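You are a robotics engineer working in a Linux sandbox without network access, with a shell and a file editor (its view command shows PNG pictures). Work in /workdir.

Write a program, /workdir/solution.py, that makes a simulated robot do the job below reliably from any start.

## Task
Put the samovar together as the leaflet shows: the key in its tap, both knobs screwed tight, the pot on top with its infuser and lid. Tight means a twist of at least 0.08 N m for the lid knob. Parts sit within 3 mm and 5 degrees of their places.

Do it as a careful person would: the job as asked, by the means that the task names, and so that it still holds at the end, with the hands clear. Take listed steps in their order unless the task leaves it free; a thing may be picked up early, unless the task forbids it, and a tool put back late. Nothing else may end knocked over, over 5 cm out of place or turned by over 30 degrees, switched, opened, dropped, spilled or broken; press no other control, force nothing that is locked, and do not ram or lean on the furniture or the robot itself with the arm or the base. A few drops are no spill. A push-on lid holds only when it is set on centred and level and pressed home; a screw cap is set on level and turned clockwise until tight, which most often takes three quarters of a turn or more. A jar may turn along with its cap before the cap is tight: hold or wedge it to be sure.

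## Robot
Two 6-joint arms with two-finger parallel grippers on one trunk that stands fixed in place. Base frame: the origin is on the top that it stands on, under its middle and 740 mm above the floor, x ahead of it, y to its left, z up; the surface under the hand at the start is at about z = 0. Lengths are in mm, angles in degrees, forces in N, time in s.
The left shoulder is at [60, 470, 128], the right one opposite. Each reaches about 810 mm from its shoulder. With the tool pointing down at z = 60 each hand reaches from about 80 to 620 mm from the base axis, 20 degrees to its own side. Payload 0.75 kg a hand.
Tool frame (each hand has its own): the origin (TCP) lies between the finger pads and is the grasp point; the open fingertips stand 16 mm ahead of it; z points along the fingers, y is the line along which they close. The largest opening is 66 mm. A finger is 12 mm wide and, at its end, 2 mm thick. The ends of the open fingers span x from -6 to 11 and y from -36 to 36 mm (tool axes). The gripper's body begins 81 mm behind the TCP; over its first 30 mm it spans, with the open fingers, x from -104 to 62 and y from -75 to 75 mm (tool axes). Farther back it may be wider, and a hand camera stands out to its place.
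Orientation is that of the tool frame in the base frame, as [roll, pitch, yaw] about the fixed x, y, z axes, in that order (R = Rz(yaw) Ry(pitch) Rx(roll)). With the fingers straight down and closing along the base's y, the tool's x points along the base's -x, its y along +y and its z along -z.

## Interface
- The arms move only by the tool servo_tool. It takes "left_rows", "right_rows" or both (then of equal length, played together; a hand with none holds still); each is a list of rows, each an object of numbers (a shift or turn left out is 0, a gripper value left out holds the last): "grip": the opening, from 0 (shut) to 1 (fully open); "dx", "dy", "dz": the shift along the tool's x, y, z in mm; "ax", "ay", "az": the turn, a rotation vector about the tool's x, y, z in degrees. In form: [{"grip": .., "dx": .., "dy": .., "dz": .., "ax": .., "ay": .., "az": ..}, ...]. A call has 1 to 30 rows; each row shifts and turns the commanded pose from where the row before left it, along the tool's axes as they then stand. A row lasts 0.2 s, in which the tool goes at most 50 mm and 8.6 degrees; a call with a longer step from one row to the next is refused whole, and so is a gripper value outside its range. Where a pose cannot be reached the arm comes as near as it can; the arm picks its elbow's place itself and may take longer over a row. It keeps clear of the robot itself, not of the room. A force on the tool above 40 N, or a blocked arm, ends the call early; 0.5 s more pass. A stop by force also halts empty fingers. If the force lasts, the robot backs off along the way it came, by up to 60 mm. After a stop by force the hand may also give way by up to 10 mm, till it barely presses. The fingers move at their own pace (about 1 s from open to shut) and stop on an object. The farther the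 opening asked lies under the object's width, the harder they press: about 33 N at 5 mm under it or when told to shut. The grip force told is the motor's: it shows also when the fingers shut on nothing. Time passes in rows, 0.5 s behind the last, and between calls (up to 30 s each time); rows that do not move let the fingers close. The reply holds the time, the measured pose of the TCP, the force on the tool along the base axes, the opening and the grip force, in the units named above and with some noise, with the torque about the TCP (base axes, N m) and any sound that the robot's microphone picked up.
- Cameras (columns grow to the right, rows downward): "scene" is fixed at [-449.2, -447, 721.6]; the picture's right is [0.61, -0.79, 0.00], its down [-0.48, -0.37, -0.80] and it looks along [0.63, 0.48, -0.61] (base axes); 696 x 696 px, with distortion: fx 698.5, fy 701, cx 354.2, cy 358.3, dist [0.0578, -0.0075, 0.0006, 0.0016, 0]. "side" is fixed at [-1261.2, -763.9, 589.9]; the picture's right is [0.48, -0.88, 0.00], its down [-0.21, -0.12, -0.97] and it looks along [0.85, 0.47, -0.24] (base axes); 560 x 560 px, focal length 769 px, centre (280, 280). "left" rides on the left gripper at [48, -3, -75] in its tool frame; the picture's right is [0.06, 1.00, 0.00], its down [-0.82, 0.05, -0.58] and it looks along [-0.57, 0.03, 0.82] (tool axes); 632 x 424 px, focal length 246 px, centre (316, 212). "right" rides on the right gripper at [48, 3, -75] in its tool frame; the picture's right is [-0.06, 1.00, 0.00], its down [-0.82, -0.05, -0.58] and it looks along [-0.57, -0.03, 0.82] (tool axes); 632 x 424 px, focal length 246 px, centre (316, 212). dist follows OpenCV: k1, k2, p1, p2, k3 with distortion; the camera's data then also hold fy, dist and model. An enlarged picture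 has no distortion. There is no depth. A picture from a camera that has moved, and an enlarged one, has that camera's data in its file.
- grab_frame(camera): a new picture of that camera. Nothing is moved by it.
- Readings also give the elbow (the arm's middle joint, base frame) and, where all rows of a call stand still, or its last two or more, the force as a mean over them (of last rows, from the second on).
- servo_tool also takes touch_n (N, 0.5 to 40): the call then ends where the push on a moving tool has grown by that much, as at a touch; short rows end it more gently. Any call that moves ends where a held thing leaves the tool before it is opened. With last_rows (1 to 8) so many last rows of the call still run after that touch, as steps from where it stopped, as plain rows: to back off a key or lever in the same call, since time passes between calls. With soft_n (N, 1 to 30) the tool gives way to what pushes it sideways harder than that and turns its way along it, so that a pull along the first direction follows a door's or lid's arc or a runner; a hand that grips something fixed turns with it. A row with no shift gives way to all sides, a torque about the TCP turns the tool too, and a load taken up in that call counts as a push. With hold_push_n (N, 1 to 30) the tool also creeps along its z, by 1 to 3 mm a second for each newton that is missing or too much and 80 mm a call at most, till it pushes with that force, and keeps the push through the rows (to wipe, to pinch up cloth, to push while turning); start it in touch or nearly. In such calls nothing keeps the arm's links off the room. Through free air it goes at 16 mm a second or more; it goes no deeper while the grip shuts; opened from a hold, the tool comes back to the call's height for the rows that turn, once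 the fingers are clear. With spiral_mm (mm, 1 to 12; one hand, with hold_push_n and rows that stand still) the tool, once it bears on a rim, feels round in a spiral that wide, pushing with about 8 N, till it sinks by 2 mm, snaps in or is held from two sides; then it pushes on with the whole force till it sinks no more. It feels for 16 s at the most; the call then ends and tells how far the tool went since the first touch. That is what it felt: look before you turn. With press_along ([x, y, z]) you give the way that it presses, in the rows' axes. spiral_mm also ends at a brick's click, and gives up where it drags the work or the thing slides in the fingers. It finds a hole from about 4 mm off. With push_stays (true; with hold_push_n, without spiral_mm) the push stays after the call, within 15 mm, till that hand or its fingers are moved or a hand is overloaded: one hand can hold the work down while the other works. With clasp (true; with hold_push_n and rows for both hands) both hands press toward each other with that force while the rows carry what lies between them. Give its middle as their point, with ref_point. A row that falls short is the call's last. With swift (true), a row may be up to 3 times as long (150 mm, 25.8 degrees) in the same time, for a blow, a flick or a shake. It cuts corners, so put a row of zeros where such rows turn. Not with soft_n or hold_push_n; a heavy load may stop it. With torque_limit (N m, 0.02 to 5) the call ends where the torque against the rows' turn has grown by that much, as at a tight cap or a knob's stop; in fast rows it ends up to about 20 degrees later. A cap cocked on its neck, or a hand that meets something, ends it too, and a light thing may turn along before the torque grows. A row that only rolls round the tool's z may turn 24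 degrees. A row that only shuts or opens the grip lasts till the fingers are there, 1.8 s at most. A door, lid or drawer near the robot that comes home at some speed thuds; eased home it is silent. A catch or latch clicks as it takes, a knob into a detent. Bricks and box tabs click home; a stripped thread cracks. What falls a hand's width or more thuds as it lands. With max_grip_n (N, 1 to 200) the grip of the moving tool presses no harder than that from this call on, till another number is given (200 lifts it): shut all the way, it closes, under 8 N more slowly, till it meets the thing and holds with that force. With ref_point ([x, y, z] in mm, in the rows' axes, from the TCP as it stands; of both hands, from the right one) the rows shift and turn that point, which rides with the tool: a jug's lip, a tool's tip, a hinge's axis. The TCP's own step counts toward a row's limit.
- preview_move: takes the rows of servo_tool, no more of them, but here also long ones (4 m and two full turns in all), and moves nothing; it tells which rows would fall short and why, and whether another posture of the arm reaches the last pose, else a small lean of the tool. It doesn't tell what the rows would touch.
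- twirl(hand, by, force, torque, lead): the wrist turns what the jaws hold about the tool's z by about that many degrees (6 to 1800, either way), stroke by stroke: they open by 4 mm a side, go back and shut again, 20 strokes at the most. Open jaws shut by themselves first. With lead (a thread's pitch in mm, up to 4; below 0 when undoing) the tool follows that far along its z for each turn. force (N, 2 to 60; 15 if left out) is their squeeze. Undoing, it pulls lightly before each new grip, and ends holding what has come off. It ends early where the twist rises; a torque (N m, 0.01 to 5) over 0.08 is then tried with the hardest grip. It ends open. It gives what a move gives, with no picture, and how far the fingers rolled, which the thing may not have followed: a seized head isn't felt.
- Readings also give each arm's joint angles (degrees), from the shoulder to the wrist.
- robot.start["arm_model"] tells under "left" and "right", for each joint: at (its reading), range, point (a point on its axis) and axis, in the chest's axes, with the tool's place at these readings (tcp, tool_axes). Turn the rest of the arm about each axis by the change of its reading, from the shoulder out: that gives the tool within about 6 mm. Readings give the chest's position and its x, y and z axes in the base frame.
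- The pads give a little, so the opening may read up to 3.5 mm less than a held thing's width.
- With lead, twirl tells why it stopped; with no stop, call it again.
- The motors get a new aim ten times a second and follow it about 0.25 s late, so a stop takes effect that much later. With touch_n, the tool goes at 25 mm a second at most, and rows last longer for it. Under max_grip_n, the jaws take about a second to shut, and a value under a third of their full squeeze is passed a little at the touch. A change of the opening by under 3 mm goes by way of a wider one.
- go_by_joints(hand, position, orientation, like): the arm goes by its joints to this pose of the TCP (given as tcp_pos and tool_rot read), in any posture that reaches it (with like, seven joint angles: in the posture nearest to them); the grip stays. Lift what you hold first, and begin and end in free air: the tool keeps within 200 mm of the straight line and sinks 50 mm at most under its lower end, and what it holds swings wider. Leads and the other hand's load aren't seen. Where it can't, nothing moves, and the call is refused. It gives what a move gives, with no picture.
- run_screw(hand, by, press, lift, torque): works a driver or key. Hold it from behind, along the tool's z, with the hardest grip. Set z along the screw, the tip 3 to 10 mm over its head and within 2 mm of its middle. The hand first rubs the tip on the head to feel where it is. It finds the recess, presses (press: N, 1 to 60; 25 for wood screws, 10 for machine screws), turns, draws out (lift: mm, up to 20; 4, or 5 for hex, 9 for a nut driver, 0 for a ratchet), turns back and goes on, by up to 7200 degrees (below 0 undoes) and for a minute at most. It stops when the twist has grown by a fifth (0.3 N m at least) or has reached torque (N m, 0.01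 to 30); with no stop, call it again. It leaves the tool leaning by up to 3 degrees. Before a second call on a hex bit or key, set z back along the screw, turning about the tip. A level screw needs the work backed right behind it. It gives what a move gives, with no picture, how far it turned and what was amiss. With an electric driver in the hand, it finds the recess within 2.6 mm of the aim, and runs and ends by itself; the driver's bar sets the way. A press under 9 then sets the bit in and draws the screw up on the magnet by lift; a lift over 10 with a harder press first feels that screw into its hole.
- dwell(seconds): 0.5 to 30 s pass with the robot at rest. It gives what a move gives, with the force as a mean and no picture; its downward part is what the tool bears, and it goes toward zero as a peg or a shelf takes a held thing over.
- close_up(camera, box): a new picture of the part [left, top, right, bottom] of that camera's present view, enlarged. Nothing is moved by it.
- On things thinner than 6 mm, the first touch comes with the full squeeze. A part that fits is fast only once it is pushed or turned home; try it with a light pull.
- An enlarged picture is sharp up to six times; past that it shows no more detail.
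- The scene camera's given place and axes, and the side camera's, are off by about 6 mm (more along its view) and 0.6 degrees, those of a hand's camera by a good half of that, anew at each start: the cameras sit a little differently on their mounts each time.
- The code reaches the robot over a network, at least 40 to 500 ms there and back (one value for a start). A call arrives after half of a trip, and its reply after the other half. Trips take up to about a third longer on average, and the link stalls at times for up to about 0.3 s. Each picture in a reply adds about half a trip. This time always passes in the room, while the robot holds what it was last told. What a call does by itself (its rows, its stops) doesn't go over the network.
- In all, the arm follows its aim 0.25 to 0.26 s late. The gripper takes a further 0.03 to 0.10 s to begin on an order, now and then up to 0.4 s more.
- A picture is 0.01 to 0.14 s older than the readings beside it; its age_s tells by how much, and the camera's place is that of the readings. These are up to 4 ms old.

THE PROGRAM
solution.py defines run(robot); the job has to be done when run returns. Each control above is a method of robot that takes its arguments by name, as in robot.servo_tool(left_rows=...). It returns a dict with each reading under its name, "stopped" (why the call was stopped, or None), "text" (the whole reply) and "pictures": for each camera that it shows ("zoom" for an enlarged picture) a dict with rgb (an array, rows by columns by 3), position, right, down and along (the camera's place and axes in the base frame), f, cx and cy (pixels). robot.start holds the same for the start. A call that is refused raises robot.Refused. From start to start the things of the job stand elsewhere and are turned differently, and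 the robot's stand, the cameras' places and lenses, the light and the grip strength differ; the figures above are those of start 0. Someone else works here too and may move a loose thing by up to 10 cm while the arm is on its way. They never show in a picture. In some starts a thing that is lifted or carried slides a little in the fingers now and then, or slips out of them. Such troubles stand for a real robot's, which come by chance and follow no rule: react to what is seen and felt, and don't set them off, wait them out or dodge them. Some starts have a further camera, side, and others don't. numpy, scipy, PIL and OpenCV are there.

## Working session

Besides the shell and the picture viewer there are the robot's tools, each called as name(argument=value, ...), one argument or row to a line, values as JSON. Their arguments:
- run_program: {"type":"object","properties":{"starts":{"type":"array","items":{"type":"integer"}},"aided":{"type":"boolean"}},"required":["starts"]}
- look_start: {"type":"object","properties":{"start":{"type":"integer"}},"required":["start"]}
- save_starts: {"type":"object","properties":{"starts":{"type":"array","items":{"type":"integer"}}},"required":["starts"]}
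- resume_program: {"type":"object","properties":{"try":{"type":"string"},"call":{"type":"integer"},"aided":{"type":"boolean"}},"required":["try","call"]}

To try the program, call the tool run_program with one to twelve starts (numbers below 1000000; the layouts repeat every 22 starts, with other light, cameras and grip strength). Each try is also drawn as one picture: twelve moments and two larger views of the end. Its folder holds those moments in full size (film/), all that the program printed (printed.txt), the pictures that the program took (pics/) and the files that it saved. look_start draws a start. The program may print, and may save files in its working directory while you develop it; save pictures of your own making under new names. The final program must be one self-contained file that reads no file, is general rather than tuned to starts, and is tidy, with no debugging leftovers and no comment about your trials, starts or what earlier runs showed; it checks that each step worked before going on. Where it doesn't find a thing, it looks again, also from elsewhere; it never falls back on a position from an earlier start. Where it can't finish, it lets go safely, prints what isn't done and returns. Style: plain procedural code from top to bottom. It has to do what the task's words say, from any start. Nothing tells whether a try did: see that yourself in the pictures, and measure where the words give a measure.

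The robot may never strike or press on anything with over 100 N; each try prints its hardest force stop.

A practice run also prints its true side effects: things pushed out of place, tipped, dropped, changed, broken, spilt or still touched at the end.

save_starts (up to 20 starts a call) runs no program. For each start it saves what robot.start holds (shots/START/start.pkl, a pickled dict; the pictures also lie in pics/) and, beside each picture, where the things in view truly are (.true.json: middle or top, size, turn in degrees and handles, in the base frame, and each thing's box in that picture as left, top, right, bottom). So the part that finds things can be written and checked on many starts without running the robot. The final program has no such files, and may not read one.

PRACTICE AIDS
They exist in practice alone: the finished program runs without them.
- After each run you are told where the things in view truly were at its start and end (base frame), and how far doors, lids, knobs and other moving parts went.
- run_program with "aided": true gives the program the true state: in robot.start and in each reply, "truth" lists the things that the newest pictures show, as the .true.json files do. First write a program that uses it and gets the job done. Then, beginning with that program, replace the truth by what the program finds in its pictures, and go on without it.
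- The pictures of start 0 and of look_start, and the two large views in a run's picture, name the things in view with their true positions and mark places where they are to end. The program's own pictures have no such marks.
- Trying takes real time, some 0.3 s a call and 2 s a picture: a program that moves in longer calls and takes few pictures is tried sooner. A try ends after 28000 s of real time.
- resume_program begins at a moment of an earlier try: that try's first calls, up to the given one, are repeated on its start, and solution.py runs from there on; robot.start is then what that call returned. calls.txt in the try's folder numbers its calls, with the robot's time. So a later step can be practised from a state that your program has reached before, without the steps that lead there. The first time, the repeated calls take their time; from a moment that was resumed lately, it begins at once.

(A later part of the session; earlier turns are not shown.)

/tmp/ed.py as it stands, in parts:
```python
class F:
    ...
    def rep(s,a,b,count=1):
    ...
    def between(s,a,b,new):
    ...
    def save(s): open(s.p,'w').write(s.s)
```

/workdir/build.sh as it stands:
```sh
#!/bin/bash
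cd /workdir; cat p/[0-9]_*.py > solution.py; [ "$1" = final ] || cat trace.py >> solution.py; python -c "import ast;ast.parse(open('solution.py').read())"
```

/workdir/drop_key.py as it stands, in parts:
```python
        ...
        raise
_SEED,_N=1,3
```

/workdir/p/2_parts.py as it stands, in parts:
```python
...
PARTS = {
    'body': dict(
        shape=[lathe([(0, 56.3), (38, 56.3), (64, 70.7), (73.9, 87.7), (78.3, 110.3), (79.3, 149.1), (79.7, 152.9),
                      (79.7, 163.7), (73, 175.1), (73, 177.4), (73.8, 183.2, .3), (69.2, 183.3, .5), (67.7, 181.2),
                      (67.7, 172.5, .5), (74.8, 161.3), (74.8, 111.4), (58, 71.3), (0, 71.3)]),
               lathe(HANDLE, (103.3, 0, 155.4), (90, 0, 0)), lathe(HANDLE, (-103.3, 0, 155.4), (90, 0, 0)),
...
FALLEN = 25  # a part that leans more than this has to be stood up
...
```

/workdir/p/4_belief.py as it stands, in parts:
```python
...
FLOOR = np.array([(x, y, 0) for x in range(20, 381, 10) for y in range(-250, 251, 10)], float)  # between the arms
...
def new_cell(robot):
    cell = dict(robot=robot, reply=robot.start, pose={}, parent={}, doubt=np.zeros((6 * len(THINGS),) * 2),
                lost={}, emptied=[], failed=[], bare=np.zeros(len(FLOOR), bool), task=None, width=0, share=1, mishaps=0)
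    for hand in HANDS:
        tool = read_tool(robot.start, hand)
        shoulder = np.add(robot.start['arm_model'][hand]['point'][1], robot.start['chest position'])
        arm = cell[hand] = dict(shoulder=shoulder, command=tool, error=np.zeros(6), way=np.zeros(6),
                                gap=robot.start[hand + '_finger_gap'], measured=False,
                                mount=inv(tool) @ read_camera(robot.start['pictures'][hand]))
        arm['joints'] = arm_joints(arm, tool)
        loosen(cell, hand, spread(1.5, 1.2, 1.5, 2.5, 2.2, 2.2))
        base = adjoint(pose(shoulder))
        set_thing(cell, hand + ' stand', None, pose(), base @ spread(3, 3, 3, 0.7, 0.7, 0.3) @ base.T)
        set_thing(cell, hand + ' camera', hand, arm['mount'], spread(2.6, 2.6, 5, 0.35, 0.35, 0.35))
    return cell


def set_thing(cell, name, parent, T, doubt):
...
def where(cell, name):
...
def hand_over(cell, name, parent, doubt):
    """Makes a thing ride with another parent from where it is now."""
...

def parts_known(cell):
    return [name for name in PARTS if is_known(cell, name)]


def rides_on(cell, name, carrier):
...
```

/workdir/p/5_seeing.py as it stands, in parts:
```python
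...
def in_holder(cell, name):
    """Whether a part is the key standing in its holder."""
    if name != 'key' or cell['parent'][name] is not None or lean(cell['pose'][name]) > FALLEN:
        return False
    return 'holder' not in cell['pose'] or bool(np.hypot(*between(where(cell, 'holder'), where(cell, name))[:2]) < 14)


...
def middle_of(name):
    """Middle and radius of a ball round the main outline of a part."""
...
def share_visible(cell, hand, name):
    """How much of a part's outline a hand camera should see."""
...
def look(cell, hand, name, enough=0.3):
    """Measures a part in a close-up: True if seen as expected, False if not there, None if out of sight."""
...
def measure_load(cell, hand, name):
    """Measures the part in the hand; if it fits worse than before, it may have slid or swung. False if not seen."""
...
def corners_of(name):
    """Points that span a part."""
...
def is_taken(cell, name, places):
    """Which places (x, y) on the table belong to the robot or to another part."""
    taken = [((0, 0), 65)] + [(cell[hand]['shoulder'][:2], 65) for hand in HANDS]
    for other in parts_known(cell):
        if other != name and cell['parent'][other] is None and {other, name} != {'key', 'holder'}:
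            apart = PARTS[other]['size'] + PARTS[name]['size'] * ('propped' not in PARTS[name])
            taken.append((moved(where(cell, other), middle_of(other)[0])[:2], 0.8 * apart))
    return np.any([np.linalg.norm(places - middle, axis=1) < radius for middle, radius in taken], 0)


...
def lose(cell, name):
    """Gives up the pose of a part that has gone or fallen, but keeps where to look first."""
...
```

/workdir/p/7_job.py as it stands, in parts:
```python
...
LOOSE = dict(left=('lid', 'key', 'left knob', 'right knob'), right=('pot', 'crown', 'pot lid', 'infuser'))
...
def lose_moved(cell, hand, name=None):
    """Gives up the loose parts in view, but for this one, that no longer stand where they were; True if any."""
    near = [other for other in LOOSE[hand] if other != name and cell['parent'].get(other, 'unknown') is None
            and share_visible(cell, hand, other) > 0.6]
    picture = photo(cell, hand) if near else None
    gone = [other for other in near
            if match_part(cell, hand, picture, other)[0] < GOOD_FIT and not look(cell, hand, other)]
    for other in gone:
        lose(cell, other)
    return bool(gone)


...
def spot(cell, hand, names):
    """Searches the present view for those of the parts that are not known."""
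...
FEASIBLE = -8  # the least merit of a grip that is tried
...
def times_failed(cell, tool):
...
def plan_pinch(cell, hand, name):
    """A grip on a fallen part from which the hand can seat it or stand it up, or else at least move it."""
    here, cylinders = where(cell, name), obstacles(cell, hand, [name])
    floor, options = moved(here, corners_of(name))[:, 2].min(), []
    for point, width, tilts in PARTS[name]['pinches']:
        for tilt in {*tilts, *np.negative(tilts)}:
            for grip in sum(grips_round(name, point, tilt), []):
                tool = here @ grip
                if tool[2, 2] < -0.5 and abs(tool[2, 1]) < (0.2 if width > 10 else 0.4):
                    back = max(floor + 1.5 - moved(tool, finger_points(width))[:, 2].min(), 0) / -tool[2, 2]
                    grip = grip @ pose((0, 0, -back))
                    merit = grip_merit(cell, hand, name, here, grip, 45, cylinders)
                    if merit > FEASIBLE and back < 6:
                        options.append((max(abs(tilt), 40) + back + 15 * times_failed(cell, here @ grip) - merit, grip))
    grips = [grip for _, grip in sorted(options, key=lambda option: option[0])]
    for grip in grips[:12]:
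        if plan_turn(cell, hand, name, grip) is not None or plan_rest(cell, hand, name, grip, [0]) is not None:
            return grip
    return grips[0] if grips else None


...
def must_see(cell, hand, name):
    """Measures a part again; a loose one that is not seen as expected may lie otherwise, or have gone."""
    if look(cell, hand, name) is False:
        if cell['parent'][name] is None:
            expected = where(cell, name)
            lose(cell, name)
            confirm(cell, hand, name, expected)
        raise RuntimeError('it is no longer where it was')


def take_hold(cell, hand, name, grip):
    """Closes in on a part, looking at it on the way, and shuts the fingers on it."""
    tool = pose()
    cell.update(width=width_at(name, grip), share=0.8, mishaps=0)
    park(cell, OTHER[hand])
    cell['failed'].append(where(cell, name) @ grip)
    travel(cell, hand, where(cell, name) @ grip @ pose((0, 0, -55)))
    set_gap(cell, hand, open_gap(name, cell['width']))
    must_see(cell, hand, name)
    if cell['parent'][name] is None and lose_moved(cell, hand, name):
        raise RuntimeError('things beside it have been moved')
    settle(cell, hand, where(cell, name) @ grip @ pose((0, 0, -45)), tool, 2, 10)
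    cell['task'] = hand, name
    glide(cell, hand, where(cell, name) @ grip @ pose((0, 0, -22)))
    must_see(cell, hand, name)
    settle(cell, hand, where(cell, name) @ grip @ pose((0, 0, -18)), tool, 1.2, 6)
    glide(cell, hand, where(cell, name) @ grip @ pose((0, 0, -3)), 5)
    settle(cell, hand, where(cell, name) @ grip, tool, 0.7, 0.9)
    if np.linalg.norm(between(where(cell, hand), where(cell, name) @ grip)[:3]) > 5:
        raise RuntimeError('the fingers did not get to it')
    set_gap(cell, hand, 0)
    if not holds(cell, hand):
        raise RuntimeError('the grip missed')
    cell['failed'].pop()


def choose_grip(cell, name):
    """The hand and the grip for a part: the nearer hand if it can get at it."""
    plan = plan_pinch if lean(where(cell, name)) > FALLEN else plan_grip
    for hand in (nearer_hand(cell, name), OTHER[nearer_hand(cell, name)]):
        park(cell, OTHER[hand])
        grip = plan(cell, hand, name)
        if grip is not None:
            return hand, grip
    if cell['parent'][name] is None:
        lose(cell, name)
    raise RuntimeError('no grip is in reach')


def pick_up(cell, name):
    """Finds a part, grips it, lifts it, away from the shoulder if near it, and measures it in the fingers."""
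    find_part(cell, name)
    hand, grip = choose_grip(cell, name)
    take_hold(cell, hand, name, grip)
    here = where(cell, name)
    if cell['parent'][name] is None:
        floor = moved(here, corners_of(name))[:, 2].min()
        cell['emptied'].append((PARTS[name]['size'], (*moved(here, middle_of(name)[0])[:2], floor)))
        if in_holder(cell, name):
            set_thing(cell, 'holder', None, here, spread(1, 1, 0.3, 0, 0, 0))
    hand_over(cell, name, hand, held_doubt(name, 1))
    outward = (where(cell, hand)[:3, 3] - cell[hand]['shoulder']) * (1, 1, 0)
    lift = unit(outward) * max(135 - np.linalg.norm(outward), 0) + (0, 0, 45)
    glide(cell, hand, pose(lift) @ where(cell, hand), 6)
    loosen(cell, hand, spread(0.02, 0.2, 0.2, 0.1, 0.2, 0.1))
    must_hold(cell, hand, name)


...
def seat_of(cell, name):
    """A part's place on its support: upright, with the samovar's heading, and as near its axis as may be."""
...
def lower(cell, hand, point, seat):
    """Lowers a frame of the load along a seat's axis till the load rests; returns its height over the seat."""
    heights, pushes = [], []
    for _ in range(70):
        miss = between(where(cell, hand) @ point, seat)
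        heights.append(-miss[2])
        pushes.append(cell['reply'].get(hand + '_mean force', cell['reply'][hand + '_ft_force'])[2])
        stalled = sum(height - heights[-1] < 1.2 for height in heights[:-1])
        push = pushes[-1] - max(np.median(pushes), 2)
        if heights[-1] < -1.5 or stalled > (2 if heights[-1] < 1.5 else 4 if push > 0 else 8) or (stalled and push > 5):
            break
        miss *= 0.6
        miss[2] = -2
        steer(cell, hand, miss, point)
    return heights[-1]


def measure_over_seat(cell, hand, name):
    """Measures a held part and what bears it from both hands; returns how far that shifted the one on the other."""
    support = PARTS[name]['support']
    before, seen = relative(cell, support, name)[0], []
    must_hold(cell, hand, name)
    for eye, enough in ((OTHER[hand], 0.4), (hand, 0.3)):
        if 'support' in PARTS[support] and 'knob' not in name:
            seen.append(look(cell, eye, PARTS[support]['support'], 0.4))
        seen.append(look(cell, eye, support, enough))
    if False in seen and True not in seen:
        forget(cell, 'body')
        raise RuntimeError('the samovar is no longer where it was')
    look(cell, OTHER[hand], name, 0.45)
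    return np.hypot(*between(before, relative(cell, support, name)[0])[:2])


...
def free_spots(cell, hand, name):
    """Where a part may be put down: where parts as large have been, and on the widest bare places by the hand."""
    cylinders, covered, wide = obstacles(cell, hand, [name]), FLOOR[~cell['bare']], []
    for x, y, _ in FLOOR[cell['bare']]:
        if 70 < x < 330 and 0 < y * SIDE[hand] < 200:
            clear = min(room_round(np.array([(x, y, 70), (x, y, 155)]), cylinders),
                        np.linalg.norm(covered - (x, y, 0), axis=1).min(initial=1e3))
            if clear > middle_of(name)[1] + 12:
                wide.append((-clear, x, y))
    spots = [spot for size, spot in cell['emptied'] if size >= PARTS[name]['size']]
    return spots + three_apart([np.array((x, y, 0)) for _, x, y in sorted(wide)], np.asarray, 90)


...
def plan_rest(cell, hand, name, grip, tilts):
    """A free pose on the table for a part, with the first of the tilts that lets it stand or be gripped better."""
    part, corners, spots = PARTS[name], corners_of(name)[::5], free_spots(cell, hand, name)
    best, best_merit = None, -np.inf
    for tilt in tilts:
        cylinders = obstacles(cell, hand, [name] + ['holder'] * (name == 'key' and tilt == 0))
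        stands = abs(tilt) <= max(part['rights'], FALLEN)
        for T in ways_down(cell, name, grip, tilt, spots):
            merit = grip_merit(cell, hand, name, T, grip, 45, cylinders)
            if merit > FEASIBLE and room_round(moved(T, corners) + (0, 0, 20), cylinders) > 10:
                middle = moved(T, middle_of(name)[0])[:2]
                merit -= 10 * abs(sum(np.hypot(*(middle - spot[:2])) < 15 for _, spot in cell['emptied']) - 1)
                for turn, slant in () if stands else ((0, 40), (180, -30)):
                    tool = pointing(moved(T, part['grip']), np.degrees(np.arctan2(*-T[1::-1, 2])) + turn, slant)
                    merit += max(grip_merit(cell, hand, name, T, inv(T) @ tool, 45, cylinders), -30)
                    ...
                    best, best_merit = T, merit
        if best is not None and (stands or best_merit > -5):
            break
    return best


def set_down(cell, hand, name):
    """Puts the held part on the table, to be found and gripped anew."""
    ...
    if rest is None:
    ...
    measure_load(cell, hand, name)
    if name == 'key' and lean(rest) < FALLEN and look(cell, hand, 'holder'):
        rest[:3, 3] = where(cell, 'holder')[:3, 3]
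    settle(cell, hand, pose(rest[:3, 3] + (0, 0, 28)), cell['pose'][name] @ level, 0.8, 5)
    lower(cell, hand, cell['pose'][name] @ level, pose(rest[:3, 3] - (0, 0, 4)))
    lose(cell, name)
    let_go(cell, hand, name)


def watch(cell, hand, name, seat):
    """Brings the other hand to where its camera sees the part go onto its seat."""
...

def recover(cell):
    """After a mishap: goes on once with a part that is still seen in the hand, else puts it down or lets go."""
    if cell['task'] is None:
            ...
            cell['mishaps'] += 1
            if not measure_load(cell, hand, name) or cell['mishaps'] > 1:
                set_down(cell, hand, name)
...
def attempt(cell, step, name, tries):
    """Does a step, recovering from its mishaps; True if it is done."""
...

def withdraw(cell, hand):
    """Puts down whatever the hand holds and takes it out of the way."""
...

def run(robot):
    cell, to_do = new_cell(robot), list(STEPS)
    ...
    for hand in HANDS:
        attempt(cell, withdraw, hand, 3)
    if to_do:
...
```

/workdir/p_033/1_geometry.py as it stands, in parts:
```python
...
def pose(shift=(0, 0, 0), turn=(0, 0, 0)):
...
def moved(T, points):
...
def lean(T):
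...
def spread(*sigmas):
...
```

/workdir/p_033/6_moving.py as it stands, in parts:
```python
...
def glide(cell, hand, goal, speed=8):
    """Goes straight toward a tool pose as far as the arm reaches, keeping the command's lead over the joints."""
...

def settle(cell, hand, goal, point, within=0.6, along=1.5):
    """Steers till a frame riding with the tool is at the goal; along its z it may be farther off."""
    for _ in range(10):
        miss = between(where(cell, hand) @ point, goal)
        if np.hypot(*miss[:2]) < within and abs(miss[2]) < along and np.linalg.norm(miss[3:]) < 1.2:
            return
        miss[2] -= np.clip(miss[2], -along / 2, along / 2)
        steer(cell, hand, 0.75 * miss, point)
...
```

```bash
cd /workdir && cp -r p p_034 && cat > e1.py <<'E'
from ed import F
f=F('p/6_moving.py')
f.rep('''def settle(cell, hand, goal, point, within=0.6, along=1.5):
    """Steers till a frame riding with the tool is at the goal; along its z it may be farther off."""
    for _ in range(10):
        miss = between(where(cell, hand) @ point, goal)
        if np.hypot(*miss[:2]) < within and abs(miss[2]) < along and np.linalg.norm(miss[3:]) < 1.2:
            return
''','''def push_felt(cell, hand):
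    return cell['reply'].get(hand + '_mean force', cell['reply'][hand + '_ft_force'])[2]


def settle(cell, hand, goal, point, within=0.6, along=1.5):
    """Steers till a frame riding with the tool is at the goal, less exactly along its z, or bears on something."""
    for _ in range(10):
        miss = between(where(cell, hand) @ point, goal)
        there = np.hypot(*miss[:2]) < within and abs(miss[2]) < along and np.linalg.norm(miss[3:]) < 1.2
        if there or push_felt(cell, hand) > 15:
            return
''').save()
f=F('p/4_belief.py')
f.rep('''lost={}, emptied=[], failed=[], bare=np.zeros(len(FLOOR), bool), task=None, width=0, share=1, mishaps=0)''',
'''lost={}, failed=[], emptied=[], tried=[], bare=np.zeros(len(FLOOR), bool),
                task=None, width=0, share=1, mishaps=0)''').save()
f=F('p/7_job.py')
f.rep('''        pushes.append(cell['reply'].get(hand + '_mean force', cell['reply'][hand + '_ft_force'])[2])
''','''        pushes.append(push_felt(cell, hand))
''')
f.rep('''                    if merit > FEASIBLE and back < 6:
                        options.append((max(abs(tilt), 40) + back + 15 * times_failed(cell, here @ grip) - merit, grip))
''','''                    failures = times_failed(cell, here @ grip)
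                    if merit > FEASIBLE and back < 6 and failures < 2:
                        options.append((max(abs(tilt), 40) + back + 15 * failures - merit, grip))
''')
f.rep('''    if cell['parent'][name] is None:
        floor = moved(here, corners_of(name))[:, 2].min()
        cell['emptied'].append((PARTS[name]['size'], (*moved(here, middle_of(name)[0])[:2], floor)))
        if in_holder(cell, name):
            set_thing(cell, 'holder', None, here, spread(1, 1, 0.3, 0, 0, 0))
''','''    if in_holder(cell, name):
        set_thing(cell, 'holder', None, here, spread(1, 1, 0.3, 0, 0, 0))
    elif cell['parent'][name] is None and lean(here) < 5:
        cell['emptied'].append((PARTS[name]['size'], here[:3, 3]))
''')
f.rep('''    """Where a part may be put down: where parts as large have been,''','''    """Where a part may be put down: where parts as large have stood,''')
f.rep('''                merit -= 10 * abs(sum(np.hypot(*(middle - spot[:2])) < 15 for _, spot in cell['emptied']) - 1)
''','''                merit -= 10 * all(np.hypot(*(middle - spot[:2])) > 15 for _, spot in cell['emptied'])
                merit -= sum(cost for cost, spot in cell['tried'] if np.hypot(*(middle - spot[:2])) < 15)
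''')
f.rep('''        if best is not None and (stands or best_merit > -5):
''','''        if best_merit > (-60 if stands else -5):
''')
f.rep('''    if name == 'key' and lean(rest) < FALLEN and look(cell, hand, 'holder'):
        rest[:3, 3] = where(cell, 'holder')[:3, 3]
    settle(cell, hand, pose(rest[:3, 3] + (0, 0, 28)), cell['pose'][name] @ level, 0.8, 5)
    lower(cell, hand, cell['pose'][name] @ level, pose(rest[:3, 3] - (0, 0, 4)))
''','''    if name == 'key' and lean(rest) < FALLEN and look(cell, hand, 'holder'):
        rest[:3, 3] = where(cell, 'holder')[:3, 3]
    settle(cell, hand, pose(rest[:3, 3] + (0, 0, 28)), cell['pose'][name] @ level, 0.8, 5)
    blocked = lower(cell, hand, cell['pose'][name] @ level, pose(rest[:3, 3] - (0, 0, 4))) > 18
    cell['tried'].append((100 if blocked else 10, moved(rest, middle_of(name)[0])))
    if blocked:
        glide(cell, hand, pose((0, 0, 25)) @ where(cell, hand), 4)
        raise RuntimeError('something is in the way under it')
''').save()
E
PYTHONPATH=. python e1.py && ./build.sh && grep -h "lowered" runs/03[014]_start*/trace.txt runs/029*/trace.txt | awk '{print $3}' | sort -n | tail -30 | tr '\n' ' '; grep -h -A40 "REST" runs/0[23]*/trace.txt | grep -E "REST|lowered" | cut -c1-70 | head -90
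```

```text
3.9 4.0 4.0 4.0 4.0 4.1 4.1 4.1 4.3 4.6 4.6 4.7 5.0 5.1 5.3 5.3 5.3 5.4 5.5 5.8 7.1 7.7 10.4 10.8 10.8 15.1 22.9 24.3 25.6 26.7 [83] REST left key [ 76.7 215.3   8.2] lean 0 joints [-114.6   42.8   
[107] lowered 5.2
[251] REST left left knob [106.2 198.8  11. ] lean 75 joints [-72.8  1
[272] lowered 3.8
[398] REST left right knob [ 62.4 276.6  13.9] lean 85 joints [-124.3 
[421] lowered 2.7
[448] REST left right knob [ 76.3 276.6   4.2] lean 0 joints [-86.5  2
[470] lowered 4.3
[523] REST right crown [  90.4 -269.7   35.1] lean 70 joints [ 98.2  2
[545] lowered 5.5
[139] REST left lid [192.4 233.1   3.7] lean 0 joints [-68.7  -0.3 129
[141] REST left lid [192.4 233.1   3.7] lean 0 joints [-68.6  -0.3 129
[143] REST left lid [192.4 233.1   3.7] lean 0 joints [-68.6  -0.3 129
[145] REST left lid [192.4 233.1   3.7] lean 0 joints [-68.6  -0.3 129
[147] REST left lid [192.4 233.1   3.7] lean 0 joints [-68.5  -0.3 129
[149] REST left lid [192.4 233.1   3.7] lean 0 joints [-68.6  -0.3 129
[96] REST left lid [205.4 259.2   4.2] lean 0 joints [-55.5   4.7 123.
[122] lowered 5.0
[174] REST left lid [205.4 259.2   4.2] lean 0 joints [-55.    4.6 123
[195] lowered 3.9
[556] REST right infuser [ 136.6 -185.1    4.1] lean 0 joints [ 85.4  
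[579] lowered 3.7
[599] REST right infuser [ 136.6 -185.1    4.1] lean 0 joints [ 85.4  
[624] lowered 3.4
[642] REST right infuser [ 138.1 -183.9    4.1] lean 0 joints [ 85.3  
[666] lowered 3.3
[686] REST right infuser [ 138.5 -183.5    4.2] lean 0 joints [ 85.2  
[709] lowered 3.5
[309] REST left right knob [ 59.3 297.6  13.7] lean 85 joints [-133.5 
[537] REST right pot [ 233.1 -252.9    4.2] lean 0 joints [ 51.9  -6.7
[560] lowered 3.5
[291] REST left right knob [ 54.9 298.5   4.2] lean 0 joints [-95.8   
[275] REST left right knob [160.1 289.5  11.7] lean 75 joints [-63.   
[299] lowered 1.2
[264] REST left key [ 61.2 237.1   8.2] lean 0 joints [-91.1   1.6 121
[269] REST left key [ 61.2 237.1   8.2] lean 0 joints [-92.5   3.9 119
[274] REST left key [ 61.2 237.1   8.2] lean 0 joints [-92.9   4.  119
[279] REST left key [ 61.2 237.1   8.2] lean 0 joints [-93.    4.6 119
[284] REST left key [ 61.2 237.1   8.2] lean 0 joints [-93.    4.6 119
[289] REST left key [ 61.2 237.1   8.2] lean 0 joints [-93.3   4.7 119
[294] REST left key [ 61.2 237.1   8.2] lean 0 joints [-93.2   4.1 119
[299] REST left key [ 61.2 237.1   8.2] lean 0 joints [-93.2   4.5 119
[304] REST left key [ 61.2 237.1   8.2] lean 0 joints [-93.3   5.  119
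[309] REST left key [ 61.2 237.1   8.2] lean 0 joints [-93.4   5.1 119
[638] REST right pot [ 188.3 -188.     4.5] lean 0 joints [  47.4   25
[1057] REST left left knob [198.5 285.7  11.8] lean 75 joints [-76.5  
[1077] lowered 4.6
[577] REST right infuser [ 184.8 -221.4   27.5] lean 85 joints [ 37.4 
[602] lowered 4.1
[707] REST right pot lid [ 116.4 -297.5   15.1] lean 35 joints [ 74.1 
[729] lowered 3.7
[462] REST right infuser [ 166.8 -162.7   10. ] lean 20 joints [  43.1
[483] lowered 7.7
[346] REST right right knob [106.9 -91.1   7.6] lean 75 joints [ 77.5 
[369] lowered 2.7
[391] REST right right knob [106.9 -91.    7.6] lean 75 joints [ 75.8 
[434] REST right right knob [106.9 -91.    7.6] lean 75 joints [ 76.2 
[456] lowered 5.1
[480] REST right right knob [ 91.3 -88.5   7.8] lean 75 joints [ 97.4 
[522] REST right right knob [ 91.3 -88.5   7.8] lean 75 joints [  91.1
[547] lowered 3.2
[568] REST right right knob [ 93.9 -89.2   7.7] lean 75 joints [  87.1
[592] lowered 3.7
[616] REST right right knob [ 97.5 -86.2   7.9] lean 75 joints [  91.9
[640] lowered 2.8
[662] REST right right knob [ 93.9 -89.2   7.7] lean 75 joints [  90.9
[687] lowered 3.9
[712] REST right right knob [ 98.4 -84.3   7.8] lean 75 joints [  92.1
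[735] lowered 3.1
[755] REST right right knob [101.5 -82.3   7.9] lean 75 joints [ 93.5 
[780] lowered 3.4
[800] REST right right knob [104.7 -80.    7.9] lean 75 joints [ 92.6 
[823] lowered 2.9
[845] REST right right knob [ 93.8 -89.1   7.7] lean 75 joints [  91. 
[872] lowered 2.9
[894] REST right right knob [ 93.9 -89.2   7.7] lean 75 joints [  89. 
[920] lowered 3.3
[946] REST right right knob [ 97.4 -87.2   7.8] lean 75 joints [  92.3
[971] lowered 2.8
[995] REST right right knob [ 97.4 -87.1   7.8] lean 75 joints [  91.1
[1018] lowered 3.5
[1038] REST right right knob [105.  -78.9   7.8] lean 75 joints [ 92.8
[1061] lowered 3.0
[1090] REST right right knob [ 99.2 -85.1   7.9] lean 75 joints [  92.
[1112] lowered 4.0
[1141] REST right right knob [101.6 -84.9   7.8] lean 75 joints [  89.
[1166] lowered 3.7
[1197] REST right right knob [104.7 -80.    7.9] lean 75 joints [ 92.9
[1227] lowered 2.5
[1251] REST right right knob [ 99.2 -85.1   7.9] lean 75 joints [  92.
```

```bash
cd /workdir && for s in 183 184; do echo == $s; grep -E "TROUBLE|DROP|confirm.*True|plan |REST|lowered|STEP" runs/034_start$s/trace.txt | cut -c1-190 | head -24; done
```

```text
== 183
[6] confirm left lid True [187.  287.    4.2] 0 (array([172. , 277.6,   4.2]), np.float64(-82.7), 'lean', 0.0, [([175.0, 281.0, 26.0], 0)])
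[15] confirm left key True [ 27.  203.    8.2] 0 (array([ 26.5, 205.2,   8.2]), np.float64(96.3), 'lean', 0.0, [([34.0, 204.0, 38.0], 0)])
[17] confirm left left knob True [ 29.  321.    4.2] 0 (array([ 29.2, 320.9,   4.2]), np.float64(0.0), 'lean', 0.0, [([32.0, 320.0, 18.0], 0), ([40.0, 266.0, 18.0], 0)])
[19] confirm left right knob True [ 35.  265.    4.2] 0 (array([ 35.4, 266.1,   4.2]), np.float64(0.0), 'lean', 0.0, [([32.0, 320.0, 18.0], 0), ([40.0, 266.0, 18.0], 0)])
[24] confirm right pot True [ 251.  -247.     4.2] 0 (array([ 238.6, -238.5,    4.2]), np.float64(-91.4), 'lean', 0.0, [([242.0, -248.0, 44.0], 0), ([163.0, -309.0, 21.0], 0)])
[26] confirm right crown True [  79.  -269.     4.2] 0 (array([  76.8, -270.7,    4.2]), np.float64(0.0), 'lean', 0.0, [([78.0, -270.0, 24.0], 0)])
[28] confirm right pot lid True [ 163.  -305.     4.2] 0 (array([ 163.6, -305.8,    4.2]), np.float64(-0.0), 'lean', 0.0, [([175.0, 281.0, 26.0], 0), ([163.0, -309.0, 21.0], 0), ([32.0, 320.
[30] confirm right infuser True [ 135.  -181.     4.2] 0 (array([ 134.1, -179.2,    4.2]), np.float64(-0.0), 'lean', 0.0, [([139.0, -181.0, 26.0], 0)])
[34] confirm left body True [237.   3.   0.] 0 (array([236.9,   1.2,   0. ]), np.float64(-91.3), 'lean', 0.0, [])
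[49] plan left key tilt 0 tool 0 joints [ -95.3    4.   121.4    2.7   55.3 -102.9]
[67] DROP key [ 31.2 200.3  48.5]
[67] TROUBLE key: DROPPED [('tap key', [58.0, 195.0, 13.0], 99)]
[80] confirm left key True [ 31.8 178.4  15.8] 99 (array([ 33.6, 179.3,  17.3]), np.float64(120.6), 'lean', 97.8, [([58.0, 195.0, 13.0], 99)])
[82] plan left key tilt 75 tool 23 joints [-69.8   7.3 132.4 -32.4  40.4 -72.7]
[96] REST left key [ 34.2 204.    8.2] lean 0 joints [-118.8   48.3   91.5   34.6  111.4 -159.1]
[116] lowered 5.5
[122] confirm left key True [ 33.  207.    8.2] 0 (array([ 33.9, 205. ,   8.2]), np.float64(120.3), 'lean', 0.0, [([34.0, 204.0, 38.0], 0)])
[124] plan left key tilt 0 tool 0 joints [ -95.5    4.2  121.3    2.7   55.2 -125.4]
[143] DROP key [ 38.2 197.9  52.9]
[143] TROUBLE key: DROPPED [('tap key', [35.0, 241.0, 13.0], 99)]
[150] confirm left key True [ 63.1 231.5  15.8] 99 (array([ 63.2, 231.3,  18. ]), np.float64(-107.5), 'lean', 99.9, [([35.0, 241.0, 13.0], 99)])
[152] plan left key None
[153] plan right key None
[153] TROUBLE key: no grip is in reach [('tap key', [35.0, 241.0, 13.0], 99)]
== 184
[6] confirm left lid True [199.  249.    4.2] 0 (array([206.2, 255.7,   4.2]), np.float64(-92.6), 'lean', 0.0, [([206.0, 255.0, 26.0], 0)])
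[9] confirm left key True [ 51.  207.    8.2] 0 (array([ 52. , 209.7,   8.2]), np.float64(86.2), 'lean', 0.0, [([53.0, 208.0, 38.0], 0)])
[11] confirm left left knob True [ 71.  269.    4.2] 0 (array([ 70.8, 268.8,   4.2]), np.float64(0.0), 'lean', 0.0, [([74.0, 322.0, 18.0], 0), ([72.0, 267.0, 18.0], 0)])
[16] confirm left right knob True [ 73.  321.    4.2] 0 (array([ 72.4, 322. ,   4.2]), np.float64(0.0), 'lean', 0.0, [([74.0, 322.0, 18.0], 0), ([72.0, 267.0, 18.0], 0)])
[21] confirm right pot True [ 229.  -263.     4.2] 0 (array([ 237.1, -263.5,    4.2]), np.float64(-101.3), 'lean', 0.0, [([235.0, -258.0, 44.0], 0), ([154.0, -316.0, 21.0], 0)])
[27] confirm right pot lid True [ 153.  -315.     4.2] 0 (array([ 151.9, -316.3,    4.2]), np.float64(-0.0), 'lean', 0.0, [([206.0, 255.0, 26.0], 0), ([154.0, -316.0, 21.0], 0), ([74.0, 322.
[29] confirm right infuser True [ 143.  -179.     4.2] 0 (array([ 143.2, -188.2,    4.2]), np.float64(-0.0), 'lean', 0.0, [([134.0, -188.0, 26.0], 0)])
[32] confirm right crown True [  75.  -275.     4.2] 0 (array([  74.1, -275.6,    4.2]), np.float64(0.0), 'lean', 0.0, [([70.0, -274.0, 24.0], 0)])
[36] confirm left body True [235.  11.   0.] 0 (array([235.4,  10.3,  -0. ]), np.float64(-92.7), 'lean', 0.0, [])
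[51] plan left key tilt 0 tool 0 joints [-90.3   2.8 121.6  -2.1  55.2 -87.6]
[65] DROP key [ 48.3 206.5  47.2]
[65] TROUBLE key: DROPPED [('tap key', [113.0, 198.0, 13.0], 99)]
[72] confirm left key True [ 81.9 201.   15.8] 99 (array([ 82.4, 201.2,  17.3]), np.float64(86.5), 'lean', 98.2, [([113.0, 199.0, 13.0], 99)])
[74] plan left key tilt 75 tool 24 joints [-58.3  18.5 117.  -28.   57.8 -39.4]
[97] REST left key [ 51.7 209.    8.2] lean 0 joints [-116.    45.6   94.4   31.2  109.  -157.2]
[121] lowered 5.3
[141] confirm left key True [  2.9 199.   32.8] 108 (array([ 52.7, 209.3,   8.2]), np.float64(119.6), 'lean', 0.0, [([54.0, 209.0, 38.0], 0)])
[143] plan left key tilt 0 tool 0 joints [ -90.     2.   122.4   -2.3   54.9 -120.4]
[158] DROP key [ 54.5 202.   48.5]
[158] TROUBLE key: DROPPED [('tap key', [47.0, 256.0, 13.0], 99)]
[212] confirm left key True [ 54.5 226.9  15.8] 99 (array([ 52.2, 227.8,  17.2]), np.float64(-168.1), 'lean', 98.1, [([46.0, 256.0, 13.0], 99)])
[214] plan left key None
[215] plan right key None
[215] TROUBLE key: no grip is in reach [('tap key', [46.0, 256.0, 13.0], 99)]
```

```bash
cd /workdir && cat > e1.py <<'E'
from ed import F
f=F('p/7_job.py')
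f.rep('''def choose_grip(cell, name):
''','''def make_room(cell, name):
    """Moves the nearest of the smaller loose parts away from one that is hemmed in; False if none is near."""
    middle, radius = middle_of(name)
    near = [(np.linalg.norm(where(cell, other)[:3, 3] - moved(where(cell, name), middle)), other)
            for other in LOOSE['left'] + LOOSE['right']
            if is_loose(cell, other) and PARTS[other]['size'] < PARTS[name]['size']]
    if not near or min(near)[0] > radius + 50:
        return False
    other = min(near)[1]
    cell['tried'].append((100, where(cell, other)[:3, 3]))
    pick_up(cell, other)
    set_down(cell, cell['parent'][other], other)
    return True


def choose_grip(cell, name):
''')
f.rep('''    if cell['parent'][name] is None:
        lose(cell, name)
    raise RuntimeError('no grip is in reach')''','''    if is_loose(cell, name) and not make_room(cell, name):
        lose(cell, name)
    raise RuntimeError('no grip is in reach')''')
f.rep('''    near = [other for other in LOOSE[hand] if other != name and cell['parent'].get(other, 'unknown') is None
            and share_visible(cell, hand, other) > 0.6]''','''    near = [other for other in LOOSE[hand]
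            if other != name and is_loose(cell, other) and share_visible(cell, hand, other) > 0.6]''')
f.rep('''        if cell['parent'][name] is None:
            expected = where''','''        if is_loose(cell, name):
            expected = where''')
f.rep('''    if cell['parent'][name] is None and lose_moved(''','''    if is_loose(cell, name) and lose_moved(''')
f.rep('''    elif cell['parent'][name] is None and lean(here) < 5:''','''    elif is_loose(cell, name) and lean(here) < 5:''')
f.rep('''def recover(cell):
    """After a mishap: goes on once with a part that is still seen in the hand, else puts it down or lets go."""''',
'''def recover(cell, wanted):
    """After a mishap: goes on once if the wanted part is still seen in the hand, else puts it down or lets go."""''')
f.rep('''            if not measure_load(cell, hand, name) or cell['mishaps'] > 1:''','''            if not measure_load(cell, hand, name) or cell['mishaps'] > 1 or name != wanted:''')
f.rep('''            recover(cell)
''','''            recover(cell, name)
''')
f.between('def withdraw(cell, hand):','def run(robot):','')
f.rep('attempt(cell, withdraw, hand, 3)','attempt(cell, park, hand, 3)')
f.save()
f=F('p/4_belief.py')
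f.rep('''def parts_known(cell):''','''def is_loose(cell, name):
    return name in cell['pose'] and cell['parent'][name] is None


def parts_known(cell):''').save()
f=F('p/5_seeing.py')
f.rep("""    if name != 'key' or cell['parent'][name] is not None or lean(""","""    if name != 'key' or not is_loose(cell, name) or lean(""")
f.rep("""        if other != name and cell['parent'][other] is None and {other""","""        if other != name and is_loose(cell, other) and {other""").save()
E
cat ed.py; PYTHONPATH=. python e1.py && ./build.sh && tail -45 p/7_job.py
```

```text
class F:
    def __init__(s,p): s.p=p; s.s=open(p).read()
    def rep(s,a,b,count=1):
        assert a in s.s, a
        s.s=s.s.replace(a,b) if count==0 else s.s.replace(a,b,count); return s
    def between(s,a,b,new):
        i=s.s.index(a); j=s.s.index(b,i); s.s=s.s[:i]+new+s.s[j:]; return s
    def save(s): open(s.p,'w').write(s.s)
            return
        if 'body' in cell['pose'] and np.hypot(*between(seat_of(cell, name), where(cell, name))[:2]) < 30:
            hand_over(cell, name, PARTS[name]['support'], np.zeros((6, 6)))
        else:
            lose(cell, name)
    let_go(cell, hand, name)


def prepare(cell):
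    """Finds whatever is not known: the parts on both sides, and the samovar."""
    for hand in HANDS:
        if not cell[hand]['measured']:
            park(cell, hand)
            survey(cell, hand, LOOSE[hand])
    if 'body' not in cell['pose']:
        measure_body(cell, [hand for hand in HANDS if not len(held_points(cell, hand))])


def attempt(cell, step, name, tries):
    """Does a step, recovering from its mishaps; True if it is done."""
    for _ in range(tries):
        try:
            recover(cell, name)
            step(cell, name)
            return True
        except Exception as trouble:
            print(f'{name}: {trouble}')
    return False


def run(robot):
    cell, to_do = new_cell(robot), list(STEPS)

    def next_step(cell, name):
        prepare(cell)
        to_do[0][0](cell, name)

    while to_do and attempt(cell, next_step, to_do[0][1], 8):
        del to_do[0]
    for hand in HANDS:
        attempt(cell, park, hand, 3)
    if to_do:
        print('Not done:', ', '.join(dict.fromkeys(name for _, name in to_do)))
    else:
        print('The samovar is put together.')
```

```bash
cd /workdir && cat > e1.py <<'E'
from ed import F
f=F('p/7_job.py')
f.rep('''        if 'body' in cell['pose'] and np.hypot(*between(seat_of(cell, name), where(cell, name))[:2]) < 30:
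            hand_over(cell, name, PARTS[name]['support'], np.zeros((6, 6)))
''','''        support = PARTS[name]['support']
        ready = 'body' in cell['pose'] and rides_on(cell, support, 'body')
        if ready and np.hypot(*between(seat_of(cell, name), where(cell, name))[:2]) < 30:
            hand_over(cell, name, support, np.zeros((6, 6)))
''').save()
E
PYTHONPATH=. python e1.py && ./build.sh && (MD=/tmp/m1 timeout 550 python mock.py 0 "side:key:99:90:80:245" 2>&1 | tail -12 | cut -c1-200 & MD=/tmp/m2 timeout 550 python mock.py 3 2>&1 | tail -5 | cut -c1-200; wait); grep -E "TROUBLE|plan |REST|lowered|Error" /tmp/m1/trace.txt | cut -c1-150 | head -30
```

```text
The samovar is put together.
calls 379 pics 227 sim 810 cpu 66 [] []
key: the held thing left the tool
key: it is not seen in the hand
The samovar is put together.
calls 461 pics 251 sim 962 cpu 80 [] []
[47] plan left key tilt 0 tool 0 joints [-86.2   1.6 123.1   0.   55.3 -90.2]
[61] TROUBLE key: the held thing left the tool []
[72] plan left key None
[73] plan right key None
[73] plan left left knob tilt -20 tool 20 joints [-88.7   9.3 124.4   6.   65.7  12.8]
[86] TROUBLE key: it is not seen in the hand []
[88] REST left left knob [ 90. 180.   0.] lean 0 joints [-85.3  25.2 103.1   1.7  71.7   3.9]
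[108] lowered 8.2
[124] plan left key tilt 80 tool 19 joints [-68.4  19.5 113.9 -24.4  51.5 -67.2]
[136] REST left key [ 74.  215.    8.2] lean 0 joints [-114.9   46.6   97.9   36.8  109.1 -159.3]
[160] lowered 0.0
[168] plan left key tilt 0 tool 0 joints [ -86.3    1.4  123.3   -0.    55.3 -116.2]
[203] lowered 0.0
[207] plan left lid tilt 10 tool 10 joints [-49.1  -3.1 132.2  -1.8  41.    8.1]
[236] lowered -0.0
[241] plan left left knob tilt 5 tool 5 joints [-82.   -9.  139.5  -1.   44.6   8.6]
[268] lowered 0.0
[354] plan left right knob tilt -15 tool 15 joints [-79.3  -4.  137.   -1.2  62.   -3.5]
[387] lowered -0.1
[495] plan right crown tilt 20 tool 20 joints [  69.4    5.2  126.    18.6   61.8 -136.4]
[535] lowered 0.1
[542] plan right pot tilt 30 tool 30 joints [ 35.6  -6.9 130.5  33.5  38.5 -66.3]
[581] lowered 0.0
[587] plan right infuser tilt 40 tool 40 joints [  52.8   24.3  107.4   31.7   77.2 -142.4]
[633] lowered 0.5
[656] plan right pot lid tilt 35 tool 35 joints [  19.3    4.7  135.2   35.8   62.2 -139. ]
[690] lowered -0.0
[712] TROUBLE The samovar is put together. []
[712] TROUBLE calls 461 pics 251 sim 962 cpu 80 [] [] []
```

```bash
cd /workdir && sed -i 's/^_SEED,_N=1,3/_SEED,_N=1,2/' drop_key.py && ./build.sh && cat drop_key.py >> solution.py
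```

```text
(no output)
```

run_program(
  starts=[182,183,184,185,186,187],
  aided=true,
)

```text
start 182: the program ran to its end; ended at 929 s after 299 calls; force stops 0; side effects: none; picture: runs/035_start182/film.png
truly, at the start (base frame, mm): brass samovar middle [228.0, -4.0, 92.0], turned -86.0 degrees; tap key middle [58.0, 245.0, 38.0], turned -93.0 degrees; samovar lid middle [210.0, 293.0, 26.0], turned -93.0 degrees; samovar crown middle [84.0, -299.0, 24.0], turned -89.0 degrees; flowered samovar pot middle [245.0, -262.0, 44.0], turned -89.0 degrees; tea infuser middle [137.0, -205.0, 26.0], turned -89.0 degrees; china pot lid middle [172.0, -330.0, 21.0], turned -89.0 degrees; lid knob middle [78.0, 359.0, 18.0], turned -93.0 degrees; lid knob middle [76.0, 304.0, 18.0], turned -93.0 degrees; samovar leaflet middle [504.0, 339.0, 133.0], turned -89.0 degrees; green tray middle [160.0, 295.0, 15.0], turned -93.0 degrees; green tray middle [163.0, -262.0, 7.0], turned -89.0 degrees
truly, at the end (base frame, mm): brass samovar middle [306.0, 1.0, 92.0], turned -89.0 degrees; tap key middle [62.0, 215.0, 14.0], turned -82.0 degrees; samovar lid middle [210.0, 293.0, 26.0], turned -93.0 degrees; samovar crown middle [84.0, -299.0, 24.0], turned -89.0 degrees; flowered samovar pot middle [245.0, -262.0, 44.0], turned -89.0 degrees; tea infuser middle [137.0, -205.0, 26.0], turned -89.0 degrees; china pot lid middle [172.0, -330.0, 21.0], turned -89.0 degrees; lid knob middle [78.0, 359.0, 18.0], turned -93.0 degrees; lid knob middle [76.0, 304.0, 18.0], turned -93.0 degrees; green tray middle [163.0, -262.0, 7.0], turned -89.0 degrees; green tray middle [160.0, 295.0, 15.0], turned -93.0 degrees; samovar leaflet middle [504.0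, 339.0, 133.0], turned -89.0 degrees
key: DROPPED
key: no grip is in reach
key: no grip is in reach
key: no grip is in reach
key: no grip is in reach
key: no grip is in reach
key: no grip is in reach
key: no grip is in reach
key: no grip is in reach
key: no grip is in reach
Not done: key

start 183: the program ran to its end; ended at 1665 s after 484 calls; force stops 0; side effects: none; picture: runs/035_start183/film.png
truly, at the start (base frame, mm): brass samovar middle [210.0, 9.0, 92.0], turned -90.0 degrees; tap key middle [34.0, 204.0, 38.0], turned -81.0 degrees; samovar lid middle [175.0, 281.0, 26.0], turned -81.0 degrees; samovar crown middle [78.0, -270.0, 24.0], turned -94.0 degrees; flowered samovar pot middle [242.0, -248.0, 44.0], turned -94.0 degrees; tea infuser middle [139.0, -181.0, 26.0], turned -94.0 degrees; china pot lid middle [163.0, -309.0, 21.0], turned -94.0 degrees; lid knob middle [32.0, 320.0, 18.0], turned -81.0 degrees; lid knob middle [40.0, 266.0, 18.0], turned -81.0 degrees; green tray middle [160.0, -241.0, 7.0], turned -94.0 degrees; green tray middle [125.0, 274.0, 15.0], turned -81.0 degrees; samovar leaflet middle [504.0, 318.0, 133.0], turned -78.0 degrees
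truly, at the end (base frame, mm): brass samovar middle [210.0, 9.0, 92.0], turned -90.0 degrees; tap key middle [323.0, 149.0, 9.0], turned 18.0 degrees; samovar lid middle [176.0, 278.0, 26.0], turned -82.0 degrees; samovar crown middle [78.0, -270.0, 24.0], turned -94.0 degrees; flowered samovar pot middle [242.0, -248.0, 44.0], turned -94.0 degrees; tea infuser middle [139.0, -181.0, 26.0], turned -94.0 degrees; china pot lid middle [163.0, -309.0, 21.0], turned -94.0 degrees; lid knob middle [34.0, 317.0, 18.0], turned -81.0 degrees; lid knob middle [38.0, 268.0, 18.0], turned -68.0 degrees; green tray middle [160.0, -241.0, 7.0], turned -94.0 degrees; green tray middle [126.0, 271.0, 15.0], turned -82.0 degrees; samovar leaflet middle [504.0, 318.0, 133.0], turned -78.0 degrees
key: DROPPED
key: something is in the way under it
key: no grip suits its place
key: it was not found
key: it was not found
key: it was not found
key: it was not found
key: it was not found
key: it was not found
key: it was not found
Not done: key

start 184: the program ran to its end; ended at 1165 s after 293 calls; force stops 0; side effects: none; picture: runs/035_start184/film.png
truly, at the start (base frame, mm): brass samovar middle [201.0, 11.0, 92.0], turned -93.0 degrees; tap key middle [53.0, 208.0, 38.0], turned -93.0 degrees; samovar lid middle [206.0, 255.0, 26.0], turned -93.0 degrees; samovar crown middle [70.0, -274.0, 24.0], turned -96.0 degrees; flowered samovar pot middle [235.0, -258.0, 44.0], turned -96.0 degrees; tea infuser middle [134.0, -188.0, 26.0], turned -96.0 degrees; china pot lid middle [154.0, -316.0, 21.0], turned -96.0 degrees; lid knob middle [74.0, 322.0, 18.0], turned -93.0 degrees; lid knob middle [72.0, 267.0, 18.0], turned -93.0 degrees; samovar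 leaflet middle [520.0, 302.0, 133.0], turned -72.0 degrees; green tray middle [153.0, -248.0, 7.0], turned -96.0 degrees; green tray middle [156.0, 257.0, 15.0], turned -93.0 degrees
truly, at the end (base frame, mm): brass samovar middle [201.0, 11.0, 92.0], turned -93.0 degrees; tap key middle [36.0, 250.0, 13.0], turned -172.0 degrees; samovar lid middle [205.0, 255.0, 26.0], turned -94.0 degrees; samovar crown middle [70.0, -274.0, 24.0], turned -96.0 degrees; flowered samovar pot middle [235.0, -258.0, 44.0], turned -96.0 degrees; tea infuser middle [134.0, -188.0, 26.0], turned -96.0 degrees; china pot lid middle [154.0, -316.0, 21.0], turned -96.0 degrees; lid knob middle [74.0, 324.0, 18.0], turned -94.0 degrees; lid knob middle [71.0, 268.0, 18.0], turned -94.0 degrees; green tray middle [153.0, -248.0, 7.0], turned -96.0 degrees; green tray middle [155.0, 258.0, 15.0], turned -94.0 degrees; samovar leaflet middle [520.0, 302.0, 133.0], turned -72.0 degrees
key: DROPPED
key: DROPPED
key: it was not found
key: it was not found
key: it was not found
key: it was not found
key: it was not found
key: it was not found
key: it was not found
key: it was not found
Not done: key

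start 185: the program ran to its end; ended at 1253 s after 367 calls; force stops 0; side effects: none; picture: runs/035_start185/film.png
truly, at the start (base frame, mm): brass samovar middle [216.0, -11.0, 92.0], turned -91.0 degrees; tap key middle [53.0, 210.0, 38.0], turned -81.0 degrees; samovar lid middle [192.0, 287.0, 26.0], turned -81.0 degrees; samovar crown middle [78.0, -308.0, 24.0], turned -83.0 degrees; flowered samovar pot middle [235.0, -255.0, 44.0], turned -83.0 degrees; tea infuser middle [122.0, -209.0, 26.0], turned -83.0 degrees; china pot lid middle [169.0, -330.0, 21.0], turned -83.0 degrees; lid knob middle [50.0, 326.0, 18.0], turned -81.0 degrees; lid knob middle [58.0, 272.0, 18.0], turned -81.0 degrees; samovar leaflet middle [480.0, 324.0, 133.0], turned -95.0 degrees; green tray middle [153.0, -263.0, 7.0], turned -83.0 degrees; green tray middle [143.0, 280.0, 15.0], turned -81.0 degrees
truly, at the end (base frame, mm): brass samovar middle [216.0, -11.0, 92.0], turned -91.0 degrees; tap key middle [321.0, 149.0, 9.0], turned -165.0 degrees; samovar lid middle [190.0, 284.0, 26.0], turned -80.0 degrees; samovar crown middle [78.0, -308.0, 24.0], turned -83.0 degrees; flowered samovar pot middle [235.0, -255.0, 44.0], turned -83.0 degrees; tea infuser middle [122.0, -209.0, 26.0], turned -83.0 degrees; china pot lid middle [169.0, -330.0, 21.0], turned -83.0 degrees; lid knob middle [47.0, 319.0, 18.0], turned -80.0 degrees; lid knob middle [83.0, 89.0, 14.0], turned 53.0 degrees; green tray middle [153.0, -263.0, 7.0], turned -83.0 degrees; green tray middle [141.0, 275.0, 15.0], turned -80.0 degrees; samovar leaflet middle [480.0, 324.0, 133.0], turned -95.0 degrees
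key: DROPPED
key: no grip is in reach
key: no grip is in reach
key: something is in the way under it
key: it was not found
key: it was not found
key: it was not found
key: it was not found
key: it was not found
key: it was not found
Not done: key

start 186: the program ran to its end; ended at 786 s after 260 calls; force stops 0; side effects: none; picture: runs/035_start186/film.png
truly, at the start (base frame, mm): brass samovar middle [217.0, -11.0, 92.0], turned -91.0 degrees; tap key middle [72.0, 209.0, 38.0], turned -85.0 degrees; samovar lid middle [217.0, 276.0, 26.0], turned -85.0 degrees; samovar crown middle [78.0, -280.0, 24.0], turned -90.0 degrees; flowered samovar pot middle [240.0, -246.0, 44.0], turned -90.0 degrees; tea infuser middle [133.0, -187.0, 26.0], turned -90.0 degrees; china pot lid middle [166.0, -313.0, 21.0], turned -90.0 degrees; lid knob middle [77.0, 325.0, 18.0], turned -85.0 degrees; lid knob middle [82.0, 270.0, 18.0], turned -85.0 degrees; samovar leaflet middle [520.0, 252.0, 133.0], turned -85.0 degrees; green tray middle [167.0, 272.0, 15.0], turned -85.0 degrees; green tray middle [158.0, -245.0, 7.0], turned -90.0 degrees
truly, at the end (base frame, mm): brass samovar middle [217.0, -11.0, 92.0], turned -91.0 degrees; tap key middle [70.0, 91.0, 9.0], turned -140.0 degrees; samovar lid middle [214.0, 281.0, 26.0], turned -87.0 degrees; samovar crown middle [78.0, -280.0, 24.0], turned -90.0 degrees; flowered samovar pot middle [240.0, -246.0, 44.0], turned -90.0 degrees; tea infuser middle [133.0, -187.0, 26.0], turned -90.0 degrees; china pot lid middle [166.0, -313.0, 21.0], turned -90.0 degrees; lid knob middle [76.0, 334.0, 18.0], turned -87.0 degrees; lid knob middle [79.0, 279.0, 18.0], turned -87.0 degrees; green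 tray middle [164.0, 278.0, 15.0], turned -87.0 degrees; green tray middle [158.0, -245.0, 7.0], turned -90.0 degrees
key: DROPPED
key: DROPPED
key: no clear way
key: no clear way
key: no clear way
key: no clear way
key: no clear way
key: no clear way
key: no clear way
key: no clear way
left: no clear way
left: no clear way
left: no clear way
Not done: key

start 187: the program ran to its end; ended at 498 s after 126 calls; force stops 0; side effects: none; picture: runs/035_start187/film.png
truly, at the start (base frame, mm): brass samovar middle [198.0, 29.0, 92.0], turned -92.0 degrees; tap key middle [73.0, 219.0, 38.0], turned -83.0 degrees; samovar lid middle [216.0, 291.0, 26.0], turned -83.0 degrees; samovar crown middle [77.0, -289.0, 24.0], turned -91.0 degrees; flowered samovar pot middle [239.0, -259.0, 44.0], turned -91.0 degrees; tea infuser middle [133.0, -197.0, 26.0], turned -91.0 degrees; china pot lid middle [164.0, -324.0, 21.0], turned -91.0 degrees; lid knob middle [75.0, 335.0, 18.0], turned -83.0 degrees; lid knob middle [81.0, 280.0, 18.0], turned -83.0 degrees; samovar leaflet middle [495.0, 242.0, 133.0], turned -99.0 degrees; green tray middle [166.0, 285.0, 15.0], turned -83.0 degrees; green tray middle [157.0, -256.0, 7.0], turned -91.0 degrees
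truly, at the end (base frame, mm): brass samovar middle [198.0, 29.0, 92.0], turned -92.0 degrees; tap key middle [78.0, 192.0, 13.0], turned -73.0 degrees; samovar lid middle [216.0, 291.0, 26.0], turned -83.0 degrees; samovar crown middle [77.0, -289.0, 24.0], turned -91.0 degrees; flowered samovar pot middle [239.0, -259.0, 44.0], turned -91.0 degrees; tea infuser middle [133.0, -197.0, 26.0], turned -91.0 degrees; china pot lid middle [164.0, -324.0, 21.0], turned -91.0 degrees; lid knob middle [75.0, 335.0, 18.0], turned -83.0 degrees; lid knob middle [81.0, 281.0, 18.0], turned -83.0 degrees; green tray middle [166.0, 286.0, 15.0], turned -83.0 degrees; green tray middle [157.0, -256.0, 7.0], turned -91.0 degrees; samovar leaflet middle [495.0, 242.0, 133.0], turned -99.0 degrees
key: DROPPED
key: no grip is in reach
key: no grip is in reach
key: no grip is in reach
key: no grip is in reach
key: no grip is in reach
key: no grip is in reach
key: no grip is in reach
key: no grip is in reach
key: no grip is in reach
Not done: key
```

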